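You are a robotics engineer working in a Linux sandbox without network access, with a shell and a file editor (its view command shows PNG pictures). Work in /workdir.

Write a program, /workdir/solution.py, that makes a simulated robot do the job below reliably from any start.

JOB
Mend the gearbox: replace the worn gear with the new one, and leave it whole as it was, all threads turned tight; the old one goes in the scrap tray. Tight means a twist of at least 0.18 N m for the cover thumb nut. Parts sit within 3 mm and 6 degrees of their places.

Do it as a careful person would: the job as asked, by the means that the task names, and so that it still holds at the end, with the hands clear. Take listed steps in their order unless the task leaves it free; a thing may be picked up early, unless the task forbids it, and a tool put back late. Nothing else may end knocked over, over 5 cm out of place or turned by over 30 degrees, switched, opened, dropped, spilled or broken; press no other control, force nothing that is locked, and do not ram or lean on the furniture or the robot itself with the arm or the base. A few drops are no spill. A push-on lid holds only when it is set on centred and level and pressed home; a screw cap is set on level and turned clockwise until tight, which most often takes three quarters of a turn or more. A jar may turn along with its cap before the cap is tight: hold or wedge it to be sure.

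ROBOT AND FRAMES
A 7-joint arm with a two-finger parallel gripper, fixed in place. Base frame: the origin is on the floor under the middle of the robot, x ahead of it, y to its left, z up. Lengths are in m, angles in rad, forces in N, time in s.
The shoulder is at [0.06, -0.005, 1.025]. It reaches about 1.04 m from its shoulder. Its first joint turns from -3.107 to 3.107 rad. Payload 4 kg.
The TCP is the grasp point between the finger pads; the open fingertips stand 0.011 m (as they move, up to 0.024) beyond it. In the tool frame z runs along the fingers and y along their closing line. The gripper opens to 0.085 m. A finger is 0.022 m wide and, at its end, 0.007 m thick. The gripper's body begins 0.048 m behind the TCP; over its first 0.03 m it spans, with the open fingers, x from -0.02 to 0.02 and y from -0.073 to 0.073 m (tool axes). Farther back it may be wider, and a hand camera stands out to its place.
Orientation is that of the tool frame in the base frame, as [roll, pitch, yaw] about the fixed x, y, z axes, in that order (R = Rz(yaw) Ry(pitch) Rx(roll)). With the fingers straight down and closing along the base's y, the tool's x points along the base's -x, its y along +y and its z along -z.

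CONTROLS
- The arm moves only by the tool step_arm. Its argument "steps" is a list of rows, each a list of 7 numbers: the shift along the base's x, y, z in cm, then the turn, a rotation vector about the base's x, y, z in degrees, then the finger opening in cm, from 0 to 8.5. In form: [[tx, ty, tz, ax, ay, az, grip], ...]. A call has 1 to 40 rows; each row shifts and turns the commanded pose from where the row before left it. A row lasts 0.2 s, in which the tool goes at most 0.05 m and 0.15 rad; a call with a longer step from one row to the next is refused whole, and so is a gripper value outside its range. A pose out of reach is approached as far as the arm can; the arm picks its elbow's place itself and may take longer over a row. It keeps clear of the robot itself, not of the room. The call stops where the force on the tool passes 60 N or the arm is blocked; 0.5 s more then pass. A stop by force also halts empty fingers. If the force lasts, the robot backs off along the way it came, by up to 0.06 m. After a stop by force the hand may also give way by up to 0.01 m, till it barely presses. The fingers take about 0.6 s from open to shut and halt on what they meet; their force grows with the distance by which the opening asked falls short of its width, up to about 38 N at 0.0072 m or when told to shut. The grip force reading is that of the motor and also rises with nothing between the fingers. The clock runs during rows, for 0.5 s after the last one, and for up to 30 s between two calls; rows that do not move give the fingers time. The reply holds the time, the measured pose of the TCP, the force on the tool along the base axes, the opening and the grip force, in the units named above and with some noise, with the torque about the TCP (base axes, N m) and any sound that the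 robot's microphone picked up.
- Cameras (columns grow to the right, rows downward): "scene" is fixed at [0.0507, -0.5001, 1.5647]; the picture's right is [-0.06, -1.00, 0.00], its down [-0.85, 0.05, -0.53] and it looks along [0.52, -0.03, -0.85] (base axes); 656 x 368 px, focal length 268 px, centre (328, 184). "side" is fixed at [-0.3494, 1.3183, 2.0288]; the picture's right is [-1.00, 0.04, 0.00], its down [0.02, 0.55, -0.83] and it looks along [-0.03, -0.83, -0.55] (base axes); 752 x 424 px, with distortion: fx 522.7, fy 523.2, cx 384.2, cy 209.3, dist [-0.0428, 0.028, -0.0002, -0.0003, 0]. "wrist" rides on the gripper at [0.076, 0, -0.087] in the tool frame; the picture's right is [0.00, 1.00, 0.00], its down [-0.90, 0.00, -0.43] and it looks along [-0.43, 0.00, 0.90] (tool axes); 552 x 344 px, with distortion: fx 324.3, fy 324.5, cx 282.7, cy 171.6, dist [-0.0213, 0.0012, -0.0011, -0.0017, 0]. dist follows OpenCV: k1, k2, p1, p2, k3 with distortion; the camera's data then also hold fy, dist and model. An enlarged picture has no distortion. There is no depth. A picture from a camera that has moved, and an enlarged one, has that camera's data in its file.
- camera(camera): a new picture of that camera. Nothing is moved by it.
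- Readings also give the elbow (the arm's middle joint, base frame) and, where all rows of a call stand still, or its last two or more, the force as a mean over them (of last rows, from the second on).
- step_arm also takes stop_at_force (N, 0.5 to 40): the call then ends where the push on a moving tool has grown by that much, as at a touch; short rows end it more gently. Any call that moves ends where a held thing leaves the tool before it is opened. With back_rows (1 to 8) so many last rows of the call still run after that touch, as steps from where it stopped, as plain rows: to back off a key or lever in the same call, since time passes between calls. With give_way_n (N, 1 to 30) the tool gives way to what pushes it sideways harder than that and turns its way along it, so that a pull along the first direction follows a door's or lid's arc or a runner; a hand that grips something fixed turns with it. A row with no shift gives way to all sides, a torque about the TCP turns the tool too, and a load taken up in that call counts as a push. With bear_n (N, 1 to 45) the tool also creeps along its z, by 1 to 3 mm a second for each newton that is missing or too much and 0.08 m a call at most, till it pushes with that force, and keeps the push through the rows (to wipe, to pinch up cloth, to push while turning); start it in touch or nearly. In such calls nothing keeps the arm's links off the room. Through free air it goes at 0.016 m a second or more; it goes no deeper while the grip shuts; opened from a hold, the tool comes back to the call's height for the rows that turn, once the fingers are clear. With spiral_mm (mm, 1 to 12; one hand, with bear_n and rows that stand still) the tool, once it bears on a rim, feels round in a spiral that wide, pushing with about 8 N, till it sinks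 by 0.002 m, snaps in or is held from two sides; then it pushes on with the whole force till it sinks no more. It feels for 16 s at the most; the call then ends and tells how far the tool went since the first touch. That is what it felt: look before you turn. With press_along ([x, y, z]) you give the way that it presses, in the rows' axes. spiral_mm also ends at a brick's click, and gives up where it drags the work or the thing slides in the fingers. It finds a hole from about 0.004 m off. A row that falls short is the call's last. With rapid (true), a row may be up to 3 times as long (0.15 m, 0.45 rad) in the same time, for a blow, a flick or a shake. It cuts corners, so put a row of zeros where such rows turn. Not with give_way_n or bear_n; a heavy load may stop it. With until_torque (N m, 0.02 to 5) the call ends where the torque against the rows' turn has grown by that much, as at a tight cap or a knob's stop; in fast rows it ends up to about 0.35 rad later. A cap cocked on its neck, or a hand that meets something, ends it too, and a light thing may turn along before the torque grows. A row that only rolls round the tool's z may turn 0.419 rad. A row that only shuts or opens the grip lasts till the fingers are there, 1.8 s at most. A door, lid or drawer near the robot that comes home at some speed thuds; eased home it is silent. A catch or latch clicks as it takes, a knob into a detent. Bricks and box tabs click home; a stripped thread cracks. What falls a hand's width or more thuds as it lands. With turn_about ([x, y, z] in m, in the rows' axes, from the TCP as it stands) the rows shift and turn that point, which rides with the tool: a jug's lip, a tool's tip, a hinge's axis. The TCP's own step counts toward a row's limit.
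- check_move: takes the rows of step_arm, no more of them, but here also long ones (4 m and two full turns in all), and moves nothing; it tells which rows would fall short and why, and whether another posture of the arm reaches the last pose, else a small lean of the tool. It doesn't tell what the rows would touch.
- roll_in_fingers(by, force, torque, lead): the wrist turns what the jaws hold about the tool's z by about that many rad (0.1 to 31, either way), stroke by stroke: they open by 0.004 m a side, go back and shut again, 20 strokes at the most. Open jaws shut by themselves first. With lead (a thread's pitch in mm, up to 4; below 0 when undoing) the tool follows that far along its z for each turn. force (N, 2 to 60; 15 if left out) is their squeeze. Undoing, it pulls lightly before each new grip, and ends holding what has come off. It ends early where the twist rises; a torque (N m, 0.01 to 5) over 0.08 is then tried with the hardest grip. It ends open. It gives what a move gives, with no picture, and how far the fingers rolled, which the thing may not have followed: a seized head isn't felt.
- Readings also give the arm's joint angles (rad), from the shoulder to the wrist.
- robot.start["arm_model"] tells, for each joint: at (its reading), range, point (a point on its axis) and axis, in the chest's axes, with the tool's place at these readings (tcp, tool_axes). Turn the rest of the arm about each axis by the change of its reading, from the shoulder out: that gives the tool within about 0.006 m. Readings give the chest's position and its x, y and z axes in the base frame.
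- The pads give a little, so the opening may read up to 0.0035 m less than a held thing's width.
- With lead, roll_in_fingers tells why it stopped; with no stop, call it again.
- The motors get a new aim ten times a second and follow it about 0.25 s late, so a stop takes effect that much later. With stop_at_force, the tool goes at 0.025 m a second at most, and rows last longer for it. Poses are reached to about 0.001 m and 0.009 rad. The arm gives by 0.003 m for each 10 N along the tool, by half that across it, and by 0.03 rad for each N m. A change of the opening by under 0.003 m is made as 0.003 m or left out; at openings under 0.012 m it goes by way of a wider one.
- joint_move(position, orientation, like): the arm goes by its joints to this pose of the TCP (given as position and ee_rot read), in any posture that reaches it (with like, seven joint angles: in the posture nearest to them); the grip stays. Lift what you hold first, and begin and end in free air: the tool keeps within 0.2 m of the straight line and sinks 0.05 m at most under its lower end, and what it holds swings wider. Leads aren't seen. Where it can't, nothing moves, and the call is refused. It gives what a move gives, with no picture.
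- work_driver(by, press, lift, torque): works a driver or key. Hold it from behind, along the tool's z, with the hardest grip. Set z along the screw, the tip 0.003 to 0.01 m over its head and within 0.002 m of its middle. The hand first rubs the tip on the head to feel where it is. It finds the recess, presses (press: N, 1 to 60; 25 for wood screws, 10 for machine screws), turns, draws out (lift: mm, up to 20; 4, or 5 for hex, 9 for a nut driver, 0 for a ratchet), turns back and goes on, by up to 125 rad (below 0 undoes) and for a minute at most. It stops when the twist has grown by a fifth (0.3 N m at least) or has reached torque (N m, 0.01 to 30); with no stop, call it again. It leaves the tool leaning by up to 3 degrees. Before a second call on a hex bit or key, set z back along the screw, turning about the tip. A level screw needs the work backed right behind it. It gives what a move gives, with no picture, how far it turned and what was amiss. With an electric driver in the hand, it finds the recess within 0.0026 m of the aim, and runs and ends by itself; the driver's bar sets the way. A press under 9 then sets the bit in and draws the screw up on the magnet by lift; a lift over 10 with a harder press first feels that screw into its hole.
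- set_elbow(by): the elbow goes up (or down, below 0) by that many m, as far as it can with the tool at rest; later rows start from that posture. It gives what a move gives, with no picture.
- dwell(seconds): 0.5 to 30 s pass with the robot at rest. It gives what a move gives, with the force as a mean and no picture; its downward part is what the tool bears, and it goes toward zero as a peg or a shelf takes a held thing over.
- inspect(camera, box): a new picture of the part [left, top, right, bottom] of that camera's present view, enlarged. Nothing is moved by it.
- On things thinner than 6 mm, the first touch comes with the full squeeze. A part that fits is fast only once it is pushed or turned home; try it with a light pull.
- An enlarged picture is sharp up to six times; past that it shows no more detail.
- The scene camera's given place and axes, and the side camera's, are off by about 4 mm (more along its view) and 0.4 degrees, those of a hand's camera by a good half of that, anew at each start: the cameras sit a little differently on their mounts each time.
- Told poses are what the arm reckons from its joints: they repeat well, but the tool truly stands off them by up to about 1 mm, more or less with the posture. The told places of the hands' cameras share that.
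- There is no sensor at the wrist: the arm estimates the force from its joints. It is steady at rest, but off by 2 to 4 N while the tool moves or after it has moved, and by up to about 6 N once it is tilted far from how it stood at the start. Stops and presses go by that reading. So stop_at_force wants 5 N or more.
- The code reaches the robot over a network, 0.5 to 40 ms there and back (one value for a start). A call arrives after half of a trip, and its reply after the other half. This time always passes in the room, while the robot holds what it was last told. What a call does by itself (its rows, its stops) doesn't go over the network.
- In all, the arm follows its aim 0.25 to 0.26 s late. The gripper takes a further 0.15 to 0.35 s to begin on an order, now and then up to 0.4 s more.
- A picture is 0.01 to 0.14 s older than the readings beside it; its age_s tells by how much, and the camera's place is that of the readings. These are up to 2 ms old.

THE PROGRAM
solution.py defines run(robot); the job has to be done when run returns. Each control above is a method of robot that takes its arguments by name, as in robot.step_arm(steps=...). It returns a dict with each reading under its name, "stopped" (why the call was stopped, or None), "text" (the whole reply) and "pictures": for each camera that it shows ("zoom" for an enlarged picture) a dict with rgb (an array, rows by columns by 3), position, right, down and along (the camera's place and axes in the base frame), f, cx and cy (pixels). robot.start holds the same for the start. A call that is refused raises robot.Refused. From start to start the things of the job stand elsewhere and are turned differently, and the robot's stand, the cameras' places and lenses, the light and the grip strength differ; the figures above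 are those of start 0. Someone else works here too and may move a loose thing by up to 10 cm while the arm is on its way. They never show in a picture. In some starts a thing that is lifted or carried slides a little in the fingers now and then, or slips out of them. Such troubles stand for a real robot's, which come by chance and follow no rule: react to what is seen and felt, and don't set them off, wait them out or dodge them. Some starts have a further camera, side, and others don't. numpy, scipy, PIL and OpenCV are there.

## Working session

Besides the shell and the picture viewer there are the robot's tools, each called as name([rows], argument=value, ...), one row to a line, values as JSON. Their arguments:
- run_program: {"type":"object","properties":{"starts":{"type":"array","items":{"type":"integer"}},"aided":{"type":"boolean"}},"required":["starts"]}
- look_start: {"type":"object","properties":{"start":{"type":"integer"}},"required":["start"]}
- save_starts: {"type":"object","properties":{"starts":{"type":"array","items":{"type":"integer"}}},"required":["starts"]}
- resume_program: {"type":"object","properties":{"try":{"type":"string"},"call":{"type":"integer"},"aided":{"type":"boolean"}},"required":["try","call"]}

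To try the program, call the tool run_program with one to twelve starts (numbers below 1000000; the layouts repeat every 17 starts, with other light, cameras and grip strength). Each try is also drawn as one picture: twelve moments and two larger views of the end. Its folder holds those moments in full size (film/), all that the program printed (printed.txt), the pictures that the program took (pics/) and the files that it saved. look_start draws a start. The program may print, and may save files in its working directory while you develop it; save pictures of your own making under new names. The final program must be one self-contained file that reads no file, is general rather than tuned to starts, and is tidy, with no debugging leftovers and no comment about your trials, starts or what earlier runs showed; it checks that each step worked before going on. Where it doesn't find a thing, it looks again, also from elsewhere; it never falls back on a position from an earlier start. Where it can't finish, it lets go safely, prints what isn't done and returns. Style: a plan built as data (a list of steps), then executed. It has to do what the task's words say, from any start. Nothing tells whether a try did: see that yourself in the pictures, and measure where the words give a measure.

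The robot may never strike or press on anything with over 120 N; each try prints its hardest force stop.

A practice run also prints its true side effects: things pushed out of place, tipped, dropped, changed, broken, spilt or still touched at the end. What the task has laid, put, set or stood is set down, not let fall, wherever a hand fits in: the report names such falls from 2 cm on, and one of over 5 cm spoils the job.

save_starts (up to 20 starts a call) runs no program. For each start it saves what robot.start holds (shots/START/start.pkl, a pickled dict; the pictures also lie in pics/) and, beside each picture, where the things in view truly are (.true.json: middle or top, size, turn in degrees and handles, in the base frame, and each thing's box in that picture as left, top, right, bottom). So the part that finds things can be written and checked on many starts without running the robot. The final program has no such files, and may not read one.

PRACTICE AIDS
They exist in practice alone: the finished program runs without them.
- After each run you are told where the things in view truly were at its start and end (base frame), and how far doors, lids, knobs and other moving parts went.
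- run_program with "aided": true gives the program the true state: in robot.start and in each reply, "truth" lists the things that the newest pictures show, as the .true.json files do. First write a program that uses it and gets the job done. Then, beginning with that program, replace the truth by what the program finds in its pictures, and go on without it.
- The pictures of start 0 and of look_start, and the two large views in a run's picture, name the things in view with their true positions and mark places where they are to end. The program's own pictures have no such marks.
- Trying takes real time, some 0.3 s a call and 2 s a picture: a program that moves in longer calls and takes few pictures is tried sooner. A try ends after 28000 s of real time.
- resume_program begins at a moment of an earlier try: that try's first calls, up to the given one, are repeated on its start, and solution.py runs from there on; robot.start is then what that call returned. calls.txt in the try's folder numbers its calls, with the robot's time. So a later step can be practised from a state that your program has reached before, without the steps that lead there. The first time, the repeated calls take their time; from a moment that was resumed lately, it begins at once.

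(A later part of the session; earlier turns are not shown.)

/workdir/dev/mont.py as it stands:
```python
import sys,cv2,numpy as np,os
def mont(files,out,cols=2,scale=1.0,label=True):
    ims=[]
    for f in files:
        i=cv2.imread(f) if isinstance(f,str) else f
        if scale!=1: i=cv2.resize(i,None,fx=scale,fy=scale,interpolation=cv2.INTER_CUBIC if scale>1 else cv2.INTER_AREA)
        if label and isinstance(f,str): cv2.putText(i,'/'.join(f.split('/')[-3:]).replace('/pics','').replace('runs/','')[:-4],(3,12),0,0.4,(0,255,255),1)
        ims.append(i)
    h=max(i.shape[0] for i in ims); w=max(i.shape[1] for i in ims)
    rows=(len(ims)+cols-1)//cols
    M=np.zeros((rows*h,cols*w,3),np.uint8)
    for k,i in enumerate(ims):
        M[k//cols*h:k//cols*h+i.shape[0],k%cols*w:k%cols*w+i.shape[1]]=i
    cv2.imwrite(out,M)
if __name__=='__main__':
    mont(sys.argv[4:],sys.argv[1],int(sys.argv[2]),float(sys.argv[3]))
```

```bash
cd /workdir; cat dev/fake.py; cat dev/lib.py | head -60
```

```text
from lib import *
SRC = sorted(f[:-3] for f in os.listdir('/workdir/src') if f.endswith('.py'))
G = load_src(*SRC); globals().update(G)
from scipy.spatial import ConvexHull
_tri = {}
def faces(solid):
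    if id(solid) not in _tri:
        out = []
        for pl in solid.planes:
            c = solid.corners[abs(solid.corners @ pl[:3] + pl[3]) < 0.03]
            if len(c) >= 3: out.append((pl, c))
        _tri[id(solid)] = out
    return _tri[id(solid)]
def render(cam, f, cx, cy, size, items, C):
    k = 2; W, H = size[0]*k, size[1]*k
    im = np.full((H, W, 3), 150, np.uint8); back = inv(cam)
    def px(P):
        p = apply(back, P); z = np.maximum(p[:, 2:], 5)
        return np.round(np.clip(((cx, cy) + f*p[:, :2]/z)*k - 0.5, -2e4, 2e4)*16).astype(np.int32)
    def poly(P, col, convex=True):
        q = px(P)
        cv2.fillPoly(im, [cv2.convexHull(q) if convex else q], [int(c) for c in np.clip(col, 0, 255)], cv2.LINE_8, 4)
    for x in range(-490, 490, 70):
        for y in range(-190, 400, 59):
            P = apply(C, grid((x, x+70.5), (y, y+59.5), [0.0]))
            if apply(back, P)[:, 2].min() > 10: poly(P, (170, 110, 60))
    P = apply(C, [(-210, 185, 0), (210, 185, 0), (210, 260, 270), (-210, 260, 270)])
    if apply(back, P)[:, 2].min() > 10: poly(P, (230, 230, 230))
    L = []
    for shape, place, col in items:
        for i, s in enumerate(shape):
            P = apply(place, s.corners)
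            if apply(back, P)[:, 2].max() > 5: L.append((P[:, 2].max() + 0.3*P[:, 2].min() - 1000*(s.radius > 85 and not s.clear), s, place, np.array(col)*(1 - 0.12*(i % 3))))
    for _, s, place, col in sorted(L, key=lambda t: t[0]):
        eye = apply(inv(place), cam[:3, 3])
        if s.clear:
            old = im.copy(); poly(apply(place, s.corners), col*0.5 + 130); im[:] = (0.65*old + 0.35*im).astype(np.uint8)
            for r in s.rims: cv2.polylines(im, [px(apply(place, r))], True, (70, 90, 110), 2, cv2.LINE_8, 4)
            continue
        if not s.outline and len(s.rims) == 2 and len(s.rims[0]) > 40:
            a, b = sorted(s.rims, key=lambda r: -norm(r.mean(0) - eye))
            for t in np.linspace(0, 1, 9): poly(apply(place, a + t*(b - a)), col*(0.55 if t < 1 else 1), False)
            continue
        for pl, c in faces(s):
            if pl[:3] @ eye + pl[3] > 0: poly(apply(place, c), col*(0.5 + 0.5*abs(pl[2])) + 40*abs(pl[2])*(max(col) < 60))
        for r in s.rims:
            if np.ptp(r[:, 0]) > 1 and norm(r - r.mean(0))/len(r)**.5 < 9 and not s.hides(r, eye, -0.1).any() and np.ptp(r[:,0]) < 0.7*np.ptp(s.corners[:,0]): poly(apply(place, r), col*0.3)
    im = cv2.resize(im, size, interpolation=cv2.INTER_AREA)
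    return np.clip(im + np.random.normal(0, 2, im.shape), 0, 255).astype(np.uint8)
class Fake:
    class Refused(Exception): pass
    def __init__(s, n, drops={}, moves={}, seed=0):
        s.start = pickle.load(open(f'/workdir/shots/{n}/start.pkl', 'rb')); s.rng = np.random.default_rng(seed)
        T = {}
        for f in glob.glob(f'/workdir/shots/{n}/pics/*.true.json'):
            t = json.load(open(f)); T.update({x['name']: x for x in (t['things'] if isinstance(t, dict) else t)})
        s.t = make_things(); at = lambda x, z=748: upright([*np.array(x.get('centre', x.get('top'))[:2])*1000, z], x.get('yaw', -135))
        s.C = s.t['churn'].pose = at(T['ice cream churn'])
        for p in s.t.values():
            if p.holds: p.pose = s.C @ pose(p.seat)
        s.t['crank'].pose = s.t['crank'].pose @ SAGS[0]
        s.t['scrap tray'].pose = at(T['icream scrap']); s.t['new gear'].pose = at(T['new gear'], 752); s.t['spares tray'].pose = at(T['new gear'])
        s.model = Arm(s); s.tool = s.model.tool; s.q7 = s.model.twist; s.open = 85.0; s.held = None; s.clock = 0; s.calls = 0; s.pics = 0
        s.mount = inv(s.tool) @ camera_of(s.start['pictures']['wrist']); s.err = pose(s.rng.normal(0, 1.5, 3), s.rng.normal(0, .2, 3))
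        s.lifts = 0; s.drops, s.moves = drops, moves; s.snapped = True; s.cpu = time.process_time(); s.compute = 0; s.warned = set()
    def reply(s, stopped=None, text=''):
        s.cpu = time.process_time()
        return dict(position=s.tool[:3, 3]/1000, ee_rot=Rotation.from_matrix(s.tool[:3, :3]).as_euler('xyz'), opening=s.open/1000, contact_force=[0, 0, 0], stopped=stopped, text=text, heard=text, clock=s.clock, **{'joint angles': [0]*6 + [math.radians(s.q7)]})
    def tick(s):
        s.calls += 1; d = time.process_time() - s.cpu; s.compute += d; s.clock += d
    def inspect(s, camera, box):
        s.tick(); s.pics += 1
        lens = s.start['pictures'][camera]; size = lens['rgb'].shape[1::-1]; k = size[0]/(box[2] - box[0])
        assert 0 <= box[0] < box[2] <= size[0] and 0 <= box[1] < box[3] <= size[1], box
        if camera != 'wrist': return dict(s.reply(), pictures={'zoom': lens})
        cam = s.tool @ s.mount; f, cx, cy = lens['f']*k, (lens['cx'] - box[0])*k, (lens['cy'] - box[1])*k
        items = [(p.shape, p.pose, p.colour) for p in s.t.values()] + [(fingers(round(s.open))[:2] + fingers(round(s.open))[3:5], s.tool, (15, 15, 15)), (pad_faces(s.open), shift(z=300) @ s.tool, (0, 0, 0))][:1]
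        rgb = render(cam @ s.err, f, cx, cy, size, items, s.C)
        for face in pad_faces(s.open):
            p = apply(inv(s.mount @ s.err), face.rims[0]); cv2.fillConvexPoly(rgb, np.round(((cx - .5, cy - .5) + f*p[:, :2]/p[:, 2:])*16).astype(np.int32), (120, 120, 120), cv2.LINE_AA, 4)
        s.last_rgb = rgb
        if os.environ.get('PICS'): cv2.imwrite(f'/tmp/fake/{s.pics:03d}.png', rgb[..., ::-1])
        return dict(s.reply(), pictures={'zoom': dict(rgb=rgb, position=cam[:3, 3]/1000, right=cam[:3, 0], down=cam[:3, 1], along=cam[:3, 2], f=f, cx=cx, cy=cy)})
    def sink(s, p, place, spiral=False):
        "how far below its floor"
        off = apply(inv(s.C), place[:3, 3]) - p.seat
        if norm(off[:2]) < 4 and tilt_of(place) < 12:
            good = norm(off[:2]) < (3 if spiral or p.thread is not None else 1.0) or off[2] < p.mouth - 1
            floor = 0 if good else p.mouth
            if p.thread is not None: floor = 5*(1 - p.thread/THREAD)
            if p.name == 'cap' and good and not s.snapped: floor = 1.8
            return floor - off[2]
        low = apply(place, p.corners)[:, 2].min(); mid = apply(inv(s.C) @ place, p.middle)
        if norm(mid[:2]) < 90: return 748 + (153 if s.t['cover'].pose[2, 3] > 850 and p.name != 'cover' else 111) - low
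        return 748 + 4*any(norm((place - s.t[n].pose)[:2, 3]) < 50 for n in ('scrap tray', 'spares tray')) - low
    def grip(s, g):
        if s.held and g > s.open:
            p = s.held; s.held = None; fall = -s.sink(p, p.pose)
            if fall > 3: print('   FAKE: let fall', p.name, round(fall, 1))
            p.pose = shift(z=-fall) @ levelled(p, p.pose)
            off = apply(inv(s.C), p.pose[:3, 3]) - p.seat
            if p.name == 'crank' and norm(off) < 5: p.pose = p.pose @ SAGS[0]
        if s.held: return
        if g == 0:
            for p in sorted(s.t.values(), key=lambda p: -p.holds[0].width if p.holds else 0):
                for h in p.holds:
                    c = apply(inv(s.tool) @ p.pose, h.centre); d = fingertip(h.width) - c[2]
                    if abs(c[0]) < 6 and abs(c[1]) < 6 and -1.5 < d < 9.5 and abs(s.tool[:3, 1] @ p.pose[:3, 2]) < .2 and s.open > h.width + 2:
                        s.held, s.open = p, h.width - (p.thread is not None); s.rel = shift(y=-c[1]) @ inv(s.tool) @ p.pose; s.z0 = s.tool[:3, 3].copy(); s.counted = False
                        if norm(c[:2]) > 1.5: print('   FAKE: grip offset', p.name, c[:2], round(d, 1))
                        return
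        s.open = g
    def collide(s):
        for p in s.t.values():
            if p is s.held or norm(apply(p.pose, p.middle) - s.tool[:3, 3]) > p.radius + 200: continue
            q = apply(inv(s.tool) @ p.pose, p.skin[::2]); B = hand_boxes(round(s.open))
            hit = ((q[:, None] > B[:, 0] + 1) & (q[:, None] < B[:, 1] - 1)).all(2).any(0)
            if hit.any() and (p.name, s.lifts) not in s.warned: s.warned.add((p.name, s.lifts)); print('   FAKE: hand hits', p.name, np.nonzero(hit)[0], apply(inv(s.C), s.tool[:3, 3]))
    def step_arm(s, steps, stop_at_force=None, bear_n=None, spiral_mm=None, press_along=None):
        s.tick(); assert 1 <= len(steps) <= 40; s.clock += 0.5; text = ''
        if bear_n:
            p = s.held; s.clock += 3
            if p.name == 'cap' and bear_n > 20: s.snapped = True; text = 'snap'
            off = (s.C @ pose(p.seat) - p.pose)[:3, 3]*(1, 1, 0)
            s.tool = pose(off + s.sink(p, p.pose, True)*UP) @ s.tool; p.pose = s.tool @ s.rel
            return s.reply('it sank' if spiral_mm else None, text)
        for r in steps:
            mv, tn, g = np.array(r[:3])*10, np.array(r[3:6]), r[6]*10
            roll = norm(mv) < .3 and norm(tn[:2]) < .2
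            assert norm(mv) <= 50 and norm(tn) <= (24 if roll else 8.59) and 0 <= g <= 85, r
            if abs(g - s.open) > 1 and not (s.held and g == 0): s.clock += .6*(not mv.any()); s.grip(g)
            n = max(1, math.ceil(norm(mv)/(.3 if stop_at_force else 12))); s.clock += max(.2, norm(mv)/25*bool(stop_at_force))
            for _ in range(n):
                s.tool = pose(mv/n) @ about(s.tool[:3, 3], tn/n) @ s.tool
                tw, bend, span = s.model.posture(s.tool); s.q7 += wrap(tw - s.q7)
                if (abs(s.q7) > 172 and s.calls > 3) or span > 730 or bend > 117: print('   FAKE: limit', s.q7, bend, span)
                p = s.held
                if p:
                    p.pose = s.tool @ s.rel; off = apply(inv(s.C), p.pose[:3, 3]) - p.seat
                    if p.thread is not None and norm(off[:2]) < 3 and off[2] < 7:
                        p.thread = max(0, p.thread - tn[2]/n)
                        if p.thread > THREAD: p.thread = THREAD; s.open = 26.9
                        if p.thread > 0 and off[2] > 5*(1 - p.thread/THREAD) + 3 and stop_at_force: return s.reply('force')
                    if p.name == 'cap' and off[2] > 5: s.snapped = False
                    if mv[2] < 0 and s.sink(p, p.pose) > 0 and abs(tn[2]) < 3:
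                        if stop_at_force: return s.reply('force')
                        if s.sink(p, p.pose) > 3: print('   FAKE: rammed', p.name, s.sink(p, p.pose))
                    if norm(s.tool[:3, 3] - s.z0) > 45 and not s.counted:
                        s.counted = True; s.lifts += 1
                        if s.lifts in s.moves:
                            name, d = s.moves[s.lifts]; print('   FAKE: moved', name); m = s.C @ pose(d) @ inv(s.C)
                            for q in [q for q in s.t.values() if q is s.t[name] or (q is not p and name == 'churn' and q.pose[2, 3] > 850)]: q.pose = m @ q.pose
                            if name == 'churn': s.C = s.t['churn'].pose
                        if s.lifts in s.drops:
                            rest, xy = s.drops[s.lifts]; s.held = None; s.open = 0
                            p.pose = p.resting(spin(s.rng.uniform(0, 360)) @ pose(turn=([UPRIGHT, *p.rests])[rest]), apply(s.C, xy))
                            print('   FAKE: dropped', p.name); return s.reply('the held thing left the tool')
            s.collide()
        return s.reply()
    def report(s):
        print('clock', round(s.clock), 'compute', round(s.compute), 'calls', s.calls, 'pics', s.pics)
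        for n, p in s.t.items():
            if p.holds: o = inv(s.t['scrap tray'].pose if 'worn' in n else s.C @ pose(p.seat)) @ p.pose; print('  ', n, o[:3, 3], turn_of(o), p.thread)
if __name__ == '__main__':
    os.makedirs('/tmp/fake', exist_ok=True)
    r = Fake(int(sys.argv[1]), *[eval(a) for a in sys.argv[2:]])
    old = Mechanic.release
    def release(m, part, place):
        print(f'   t={r.clock:.0f} cpu={r.compute:.0f} release', part.name, apply(inv(r.C), place[:3, 3]), round(yaw_of(inv(r.C) @ place)), 'tilt', round(tilt_of(place)), 'lean', round(norm(lean_of(m.arm.tool))), 'twist', round(m.arm.twist)); old(m, part, place)
    Mechanic.release = release
    run(r); r.report()
    import resource; print('peak MB', resource.getrusage(resource.RUSAGE_SELF).ru_maxrss//1024)
import sys, json, glob, os, pickle, time
sys.path.insert(0, '/workdir/dev')
from mont import mont
def load_src(*names):
    import types
    m = types.ModuleType('src'); sys.modules['src'] = m; g = m.__dict__
    for n in names: exec(compile(open(f'/workdir/src/{n}.py').read(), f'/workdir/src/{n}.py', 'exec'), g)
    return {k: v for k, v in g.items() if not k.startswith('__')}
import numpy as np, cv2
np.set_printoptions(suppress=True, precision=2, linewidth=160)
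def pic(path):
    d = json.load(open(path + '.json')); d['rgb'] = cv2.imread(path + '.png')[..., ::-1].copy(); return d
def told_cam(d):
    T = np.eye(4); T[:3, :3] = np.array([d['right'], d['down'], d['along']]).T
    u, _, vt = np.linalg.svd(T[:3, :3]); T[:3, :3] = u @ vt
    T[:3, 3] = np.array(d['position'])*1000; return T
def told_tool(d):
    T = np.eye(4); T[:3, :3] = d['rot']; T[:3, 3] = np.array(d['tcp'])*1000; return T
MOUNT = np.eye(4); MOUNT[:3,:3] = np.array([[0,1,0],[-0.9027,0,-0.4303],[-0.4303,0,0.9027]]).T; MOUNT[:3,3] = (75.7,0,-87)
def overlay(G, view, items, k=2, crop=None):
    rgb = np.clip(np.exp(view.tone) - 25, 0, 255).astype(np.uint8)
    im = cv2.resize(rgb[..., ::-1], None, fx=k, fy=k, interpolation=cv2.INTER_CUBIC)
    for shape, place, others in items:
        pts, _ = G['edges'](view, shape, place, others, 3.0)
        for u in (view.project(G['apply'](place, pts)) + 0.5)*k - 0.5:
            cv2.circle(im, (int(round(u[0]*4)), int(round(u[1]*4))), 3, (255, 0, 255), -1, cv2.LINE_AA, 2)
    return im
```

```bash
cd /workdir; ls runs/021_start2/pics | head -20; python - <<'E'
import glob,cv2,numpy as np,os
f=sorted(glob.glob('/workdir/runs/021_start2/pics/*_zoom.png'),key=lambda p:int(os.path.basename(p).split('_')[0]))[6:12]
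ims=[cv2.resize(cv2.imread(x),(552,344)) for x in f]
cv2.imwrite('/tmp/a.png',np.vstack([np.hstack(ims[:3]),np.hstack(ims[3:])]))
E
grep -h "identify scrap\|identify spares" runs/02[01]_start*/trace.txt | cut -c13-150
```

```text
000_scene.json
000_scene.png
000_side.json
000_side.png
000_wrist.json
000_wrist.png
001_zoom.json
001_zoom.png
003_zoom.json
003_zoom.png
006_zoom.json
006_zoom.png
008_zoom.json
008_zoom.png
011_zoom.json
011_zoom.png
012_zoom.json
012_zoom.png
015_zoom.json
015_zoom.png
  identify scrap tray False [0.73, 0.66, 0.63, 0.85, 0.87] [-270.6  -66.5    1. ] yaw -178.4 tilt 0.2 | est-true [-569.6    5.     5.8] dy
  identify scrap tray False [0.62, 0.86] [-275.6  -74.6    1. ] yaw -178.6 tilt 0.2 | est-true [-574.5   -3.     5.9] dyaw 8.5 true tilt N
  identify spares tray True [0.73, 0.67, 0.44, 0.83, 0.86] [-270.8  -69.1    0. ] yaw -178.6 tilt 0.0  (0.3s)
  identify scrap tray True [0.67, 0.51, 0.46, 0.67, 0.65] [294.8 -67.1   1.2] yaw 173.3 tilt 0.0 | est-true [-4.1  4.5  2. ] dyaw 0.4 true
  identify scrap tray False [0.73, 0.5, 0.57, 0.77, 0.8] [-321.4  -74.2    1. ] yaw -179.0 tilt 0.8 | est-true [-651.6    9.1    5.5] dyaw
  identify scrap tray True [0.42, 0.56] [ 33.8 245.6   0. ] yaw 178.8 tilt 0.0 | est-true [-296.5  329.     4.5] dyaw 12.7 true tilt None 
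  identify spares tray True [0.71, 0.71, 0.51, 0.64, 0.74] [-324.3  -73.7   -0.1] yaw -179.0 tilt 0.0  (0.2s)
  identify scrap tray False [0.82, 0.45, 0.42, 0.74, 0.8] [-318.3  -72.7    1. ] yaw 171.2 tilt 0.9 | est-true [-622.7    4.7    4.9] dyaw
  identify scrap tray False [0.37, 0.35] [-473.3   39.9    1. ] yaw 178.6 tilt 0.6 | est-true [-777.9  117.2    4.8] dyaw -27.4 true tilt 
  identify spares tray True [0.82, 0.79, 0.42, 0.78, 0.79] [-318.3  -74.9   -0.1] yaw 171.3 tilt 0.0  (0.3s)
  identify scrap tray True [0.73, 0.43, 0.37, 0.69, 0.77] [301.6 -78.   -0. ] yaw -153.4 tilt 0.0 | est-true [-2.9 -0.7 -0.2] dyaw 0.6 tru
  identify scrap tray False [0.79, 0.48, 0.35, 0.75, 0.71] [-264.3  -61.3    1. ] yaw -173.5 tilt 0.0 | est-true [-581.8   26.9    4.7] dy
  identify scrap tray False [0.44, 0.4] [-472.   -37.9    1. ] yaw 179.8 tilt 1.4 | est-true [-789.6   50.3    4.7] dyaw 3.9 true tilt Non
  identify spares tray True [0.78, 0.78, 0.49, 0.76, 0.64] [-263.6  -61.1    0.8] yaw -173.7 tilt 0.0  (0.3s)
  identify scrap tray True [0.62, 0.41, 0.43, 0.81, 0.8] [314.7 -86.8   1. ] yaw 176.5 tilt 0.0 | est-true [-2.7  1.4  0.7] dyaw 0.5 true 
  identify scrap tray False [0.65, 0.34, 0.46, 0.8, 0.77] [-272.8  -78.     1. ] yaw -179.0 tilt 0.2 | est-true [-572.3  -12.5    5.1] dya
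  identify scrap tray False [0.4, 0.4] [-474.3  -38.1    1. ] yaw 180.0 tilt 0.3 | est-true [-773.9   27.5    5.1] dyaw 4.0 true tilt None
  identify spares tray True [0.69, 0.69, 0.38, 0.78, 0.81] [-275.8  -80.2    0.3] yaw -177.4 tilt 0.0  (0.2s)
  identify scrap tray True [0.53, 0.31, 0.45, 0.71, 0.62] [294.5 -63.3   1. ] yaw 176.5 tilt 0.0 | est-true [-5.   2.2  1.1] dyaw 0.5 true
  identify scrap tray False [0.8, 0.42, 0.47, 0.77, 0.78] [-273.5  -78.3    1.1] yaw 168.2 tilt 0.6 | est-true [-596.3  -10.3    4.5] dyaw
  identify scrap tray False [0.41, 0.4] [-275.  -115.6    1. ] yaw 179.7 tilt 0.1 | est-true [-597.8  -47.6    4.4] dyaw -17.1 true tilt N
  identify spares tray True [0.75, 0.81, 0.52, 0.76, 0.77] [-273.   -77.6    0.1] yaw 168.0 tilt 0.0  (0.2s)
  identify scrap tray True [0.65, 0.4, 0.4, 0.72, 0.71] [320.1 -66.1   1. ] yaw -162.7 tilt 0.0 | est-true [-2.7  1.8  0.4] dyaw 0.5 true 
  identify scrap tray False [0.77, 0.52, 0.78, 0.79] like 0.27 [-270.7  -66.4    1. ] yaw -178.3 tilt 0.3 | est-true [-569.6    5.2    5.4
  identify scrap tray False [0.41, 0.42] like 0.09 [-394.2  -38.1    1. ] yaw -179.6 tilt 1.1 | est-true [-693.2   33.5    5.4] dyaw 7.5 t
  identify spares tray True [0.76, 0.79, 0.45, 0.83, 0.79] like 0.81 [-270.9  -69.1    0.9] yaw -178.6 tilt 0.0  (0.3s)
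  identify scrap tray True [0.62, 0.46, 0.52, 0.65, 0.58] like 0.88 [300.6 -68.2   1.2] yaw 173.2 tilt 0.0 | est-true [1.8 3.4 1.6] dyaw 0
  identify scrap tray False [0.59, 0.8, 0.4, 0.69, 0.69] like 0.37 [-301.1  -71.     0.9] yaw -177.4 tilt 1.0 | est-true [-567.4  -19.2   
  identify scrap tray False [0.54, 0.55] like 0.58 [-192.1 -255.4    1. ] yaw -179.7 tilt 0.2 | est-true [-458.3 -203.4    4.8] dyaw 1.2 t
  identify spares tray True [0.8, 0.8, 0.53, 0.68, 0.7] like 0.78 [-299.7  -71.7    0.9] yaw -177.2 tilt 0.0  (0.2s)
  identify scrap tray True [0.67, 0.44, 0.32, 0.71, 0.71] like 0.92 [262.8 -52.6  -0.1] yaw 179.3 tilt 0.0 | est-true [-3.5 -0.6 -0.3] dya
  identify scrap tray False [0.75, 0.49, 0.69, 0.71] like 0.25 [-322.2  -74.3    1. ] yaw -178.9 tilt 0.8 | est-true [-652.5    9.     5.4
  identify scrap tray False [0.44, 0.46] like 0.22 [-321.8 -117.4    1. ] yaw -179.7 tilt 0.6 | est-true [-652.1  -34.1    5.4] dyaw 14.2 
  identify spares tray True [0.75, 0.67, 0.5, 0.68, 0.71] like 0.76 [-324.6  -73.7   -0.2] yaw -179.2 tilt 0.0  (0.2s)
  identify scrap tray True [0.7, 0.4, 0.29, 0.7, 0.7] like 0.82 [326.9 -87.9   1. ] yaw 166.0 tilt 0.0 | est-true [-3.5 -4.5  1.4] dyaw -0
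  identify scrap tray False [0.83, 0.44, 0.77, 0.81] like 0.43 [-318.5  -77.4    0.9] yaw 171.3 tilt 0.9 | est-true [-622.9   -0.3    4.7]
  identify scrap tray False [0.35, 0.36] like 0.73 [-473.7   43.8    1. ] yaw 179.7 tilt 1.0 | est-true [-778.3  121.     4.7] dyaw -26.3 
  identify spares tray True [0.83, 0.39, 0.55, 0.77, 0.82] like 0.8 [-318.5  -76.6   -0.2] yaw 171.2 tilt 0.0  (0.2s)
  identify scrap tray True [0.77, 0.46, 0.39, 0.68, 0.67] like 0.91 [305.8 -76.3   0.8] yaw -154.2 tilt 0.0 | est-true [1.4 0.9 0.5] dyaw 
  identify scrap tray False [0.81, 0.49, 0.38, 0.71, 0.74] like 0.2 [-263.7  -61.     0.9] yaw -173.5 tilt 0.6 | est-true [-581.2   27.   
  identify scrap tray False [0.44, 0.41] like 0.71 [-471.7  -35.     1. ] yaw -179.7 tilt 0.8 | est-true [-789.2   53.1    5.2] dyaw 4.4 t
  identify spares tray True [0.81, 0.81, 0.5, 0.71, 0.62] like 0.88 [-263.3  -61.3    0.7] yaw -173.5 tilt 0.0  (0.3s)
  identify scrap tray True [0.65, 0.42, 0.43, 0.8, 0.79] like 0.9 [317.6 -86.3   0.9] yaw 176.4 tilt 0.0 | est-true [0.2 1.8 1.1] dyaw 0.5
  identify scrap tray False [0.85, 0.51, 0.48, 0.74, 0.82] like 0.41 [-261.6  -70.9    0.9] yaw 166.8 tilt 1.3 | est-true [-590.2   14.1  
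  identify scrap tray True [0.58, 0.53] like 0.74 [-305. -188.    1.] yaw 166.6 tilt 0.0 | est-true [-633.6 -102.9    5.5] dyaw -9.3 true 
  identify spares tray True [0.86, 0.7, 0.46, 0.8, 0.82] like 0.8 [-261.2  -69.4   -0.2] yaw 166.9 tilt 0.0  (0.2s)
  identify scrap tray False [0.78, 0.37, 0.63, 0.67] like 0.28 [-328.   -66.6    1. ] yaw -173.5 tilt 1.0 | est-true [-600.8    2.7    5.2
  identify spares tray True [0.78, 0.74, 0.42, 0.64, 0.64] like 0.86 [-327.2  -66.     1.1] yaw -173.9 tilt 0.0  (0.2s)
  identify scrap tray True [0.52, 0.44, 0.41, 0.65, 0.69] like 0.93 [271.7 -69.7   0.1] yaw 162.8 tilt 0.0 | est-true [-0.9 -0.5  0.3] dya
  identify scrap tray False [0.82, 0.56, 0.85, 0.85] like 0.34 [-275.9  -71.9    1. ] yaw -177.0 tilt 0.3 | est-true [-542.6  -14.7    5.2
  identify scrap tray False [0.51, 0.5] like 0.32 [-274.1 -117.5    1. ] yaw -178.3 tilt 0.4 | est-true [-540.9  -60.2    5.3] dyaw 0.5 tr
  identify spares tray True [0.82, 0.67, 0.43, 0.84, 0.78] like 0.85 [-276.1  -70.8    0.7] yaw -177.0 tilt 0.0  (0.2s)
  identify scrap tray True [0.58, 0.58, 0.38, 0.64, 0.64] like 0.89 [263.9 -61.3   1. ] yaw -178.3 tilt 0.0 | est-true [-2.8 -4.   1.2] dy
  identify scrap tray False [0.79, 0.45, 0.73, 0.78] like 0.24 [-276.1  -80.4    1. ] yaw -177.4 tilt 0.6 | est-true [-575.3  -14.2    4.2
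  identify scrap tray False [0.39, 0.39] like 0.51 [-475.4  -37.9    1. ] yaw -179.5 tilt 0.5 | est-true [-774.6   28.3    4.1] dyaw 4.7 t
  identify spares tray True [0.8, 0.82, 0.59, 0.73, 0.78] like 0.85 [-276.   -80.1   -0.2] yaw -177.5 tilt 0.0  (0.2s)
  identify scrap tray True [0.57, 0.32, 0.49, 0.51, 0.63] like 0.9 [298.4 -70.1   0. ] yaw 176.6 tilt 0.0 | est-true [-0.8 -4.  -0.9] dyaw
  identify scrap tray False [0.64, 0.39, 0.39, 0.74, 0.76] like 0.32 [-301.4  -62.7    1. ] yaw 176.1 tilt 0.3 | est-true [-599.3   15.4  
  identify spares tray True [0.64, 0.67, 0.35, 0.67, 0.75] like 0.76 [-303.2  -64.5   -0.1] yaw 178.4 tilt 0.0  (0.2s)
  identify scrap tray True [0.62, 0.43, 0.36, 0.65, 0.62] like 0.96 [294.6 -76.5   1. ] yaw -170.0 tilt 4.7 | est-true [-3.5  0.9  2.3] dy
  identify scrap tray False [0.87, 0.41, 0.46, 0.81, 0.8] like 0.25 [-274.1  -80.1    1.1] yaw 168.3 tilt 0.5 | est-true [-597.1  -13.3   
  identify scrap tray False [0.42, 0.39] like 0.19 [-274.4 -117.3    1. ] yaw 179.7 tilt 0.2 | est-true [-597.5  -50.5    4.3] dyaw -17.3 
  identify spares tray True [0.86, 0.87, 0.54, 0.81, 0.8] like 0.87 [-272.6  -78.7   -0. ] yaw 168.1 tilt 0.0  (0.3s)
  identify scrap tray True [0.7, 0.39, 0.39, 0.67, 0.64] like 0.72 [320.8 -65.9   1. ] yaw -162.2 tilt 0.0 | est-true [-2.3  0.9  0.3] dya
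  identify scrap tray False [0.81, 0.51, 0.76, 0.71] like 0.29 [-291.2  -79.2    0.9] yaw -177.9 tilt 0.6 | est-true [-612.2   11.1    5.5
  identify scrap tray False [0.46, 0.47] like 0.26 [-330.1  -79.7    1. ] yaw -179.3 tilt 0.3 | est-true [-651.    10.6    5.6] dyaw -6.2 
  identify spares tray True [0.82, 0.82, 0.53, 0.76, 0.81] like 0.76 [-291.3  -78.5   -0.2] yaw -177.8 tilt 0.0  (0.3s)
  identify scrap tray True [0.65, 0.47, 0.35, 0.66, 0.68] like 0.94 [324.4 -91.   -0.2] yaw -174.6 tilt 0.0 | est-true [ 3.5 -0.7  0.4] dy
```

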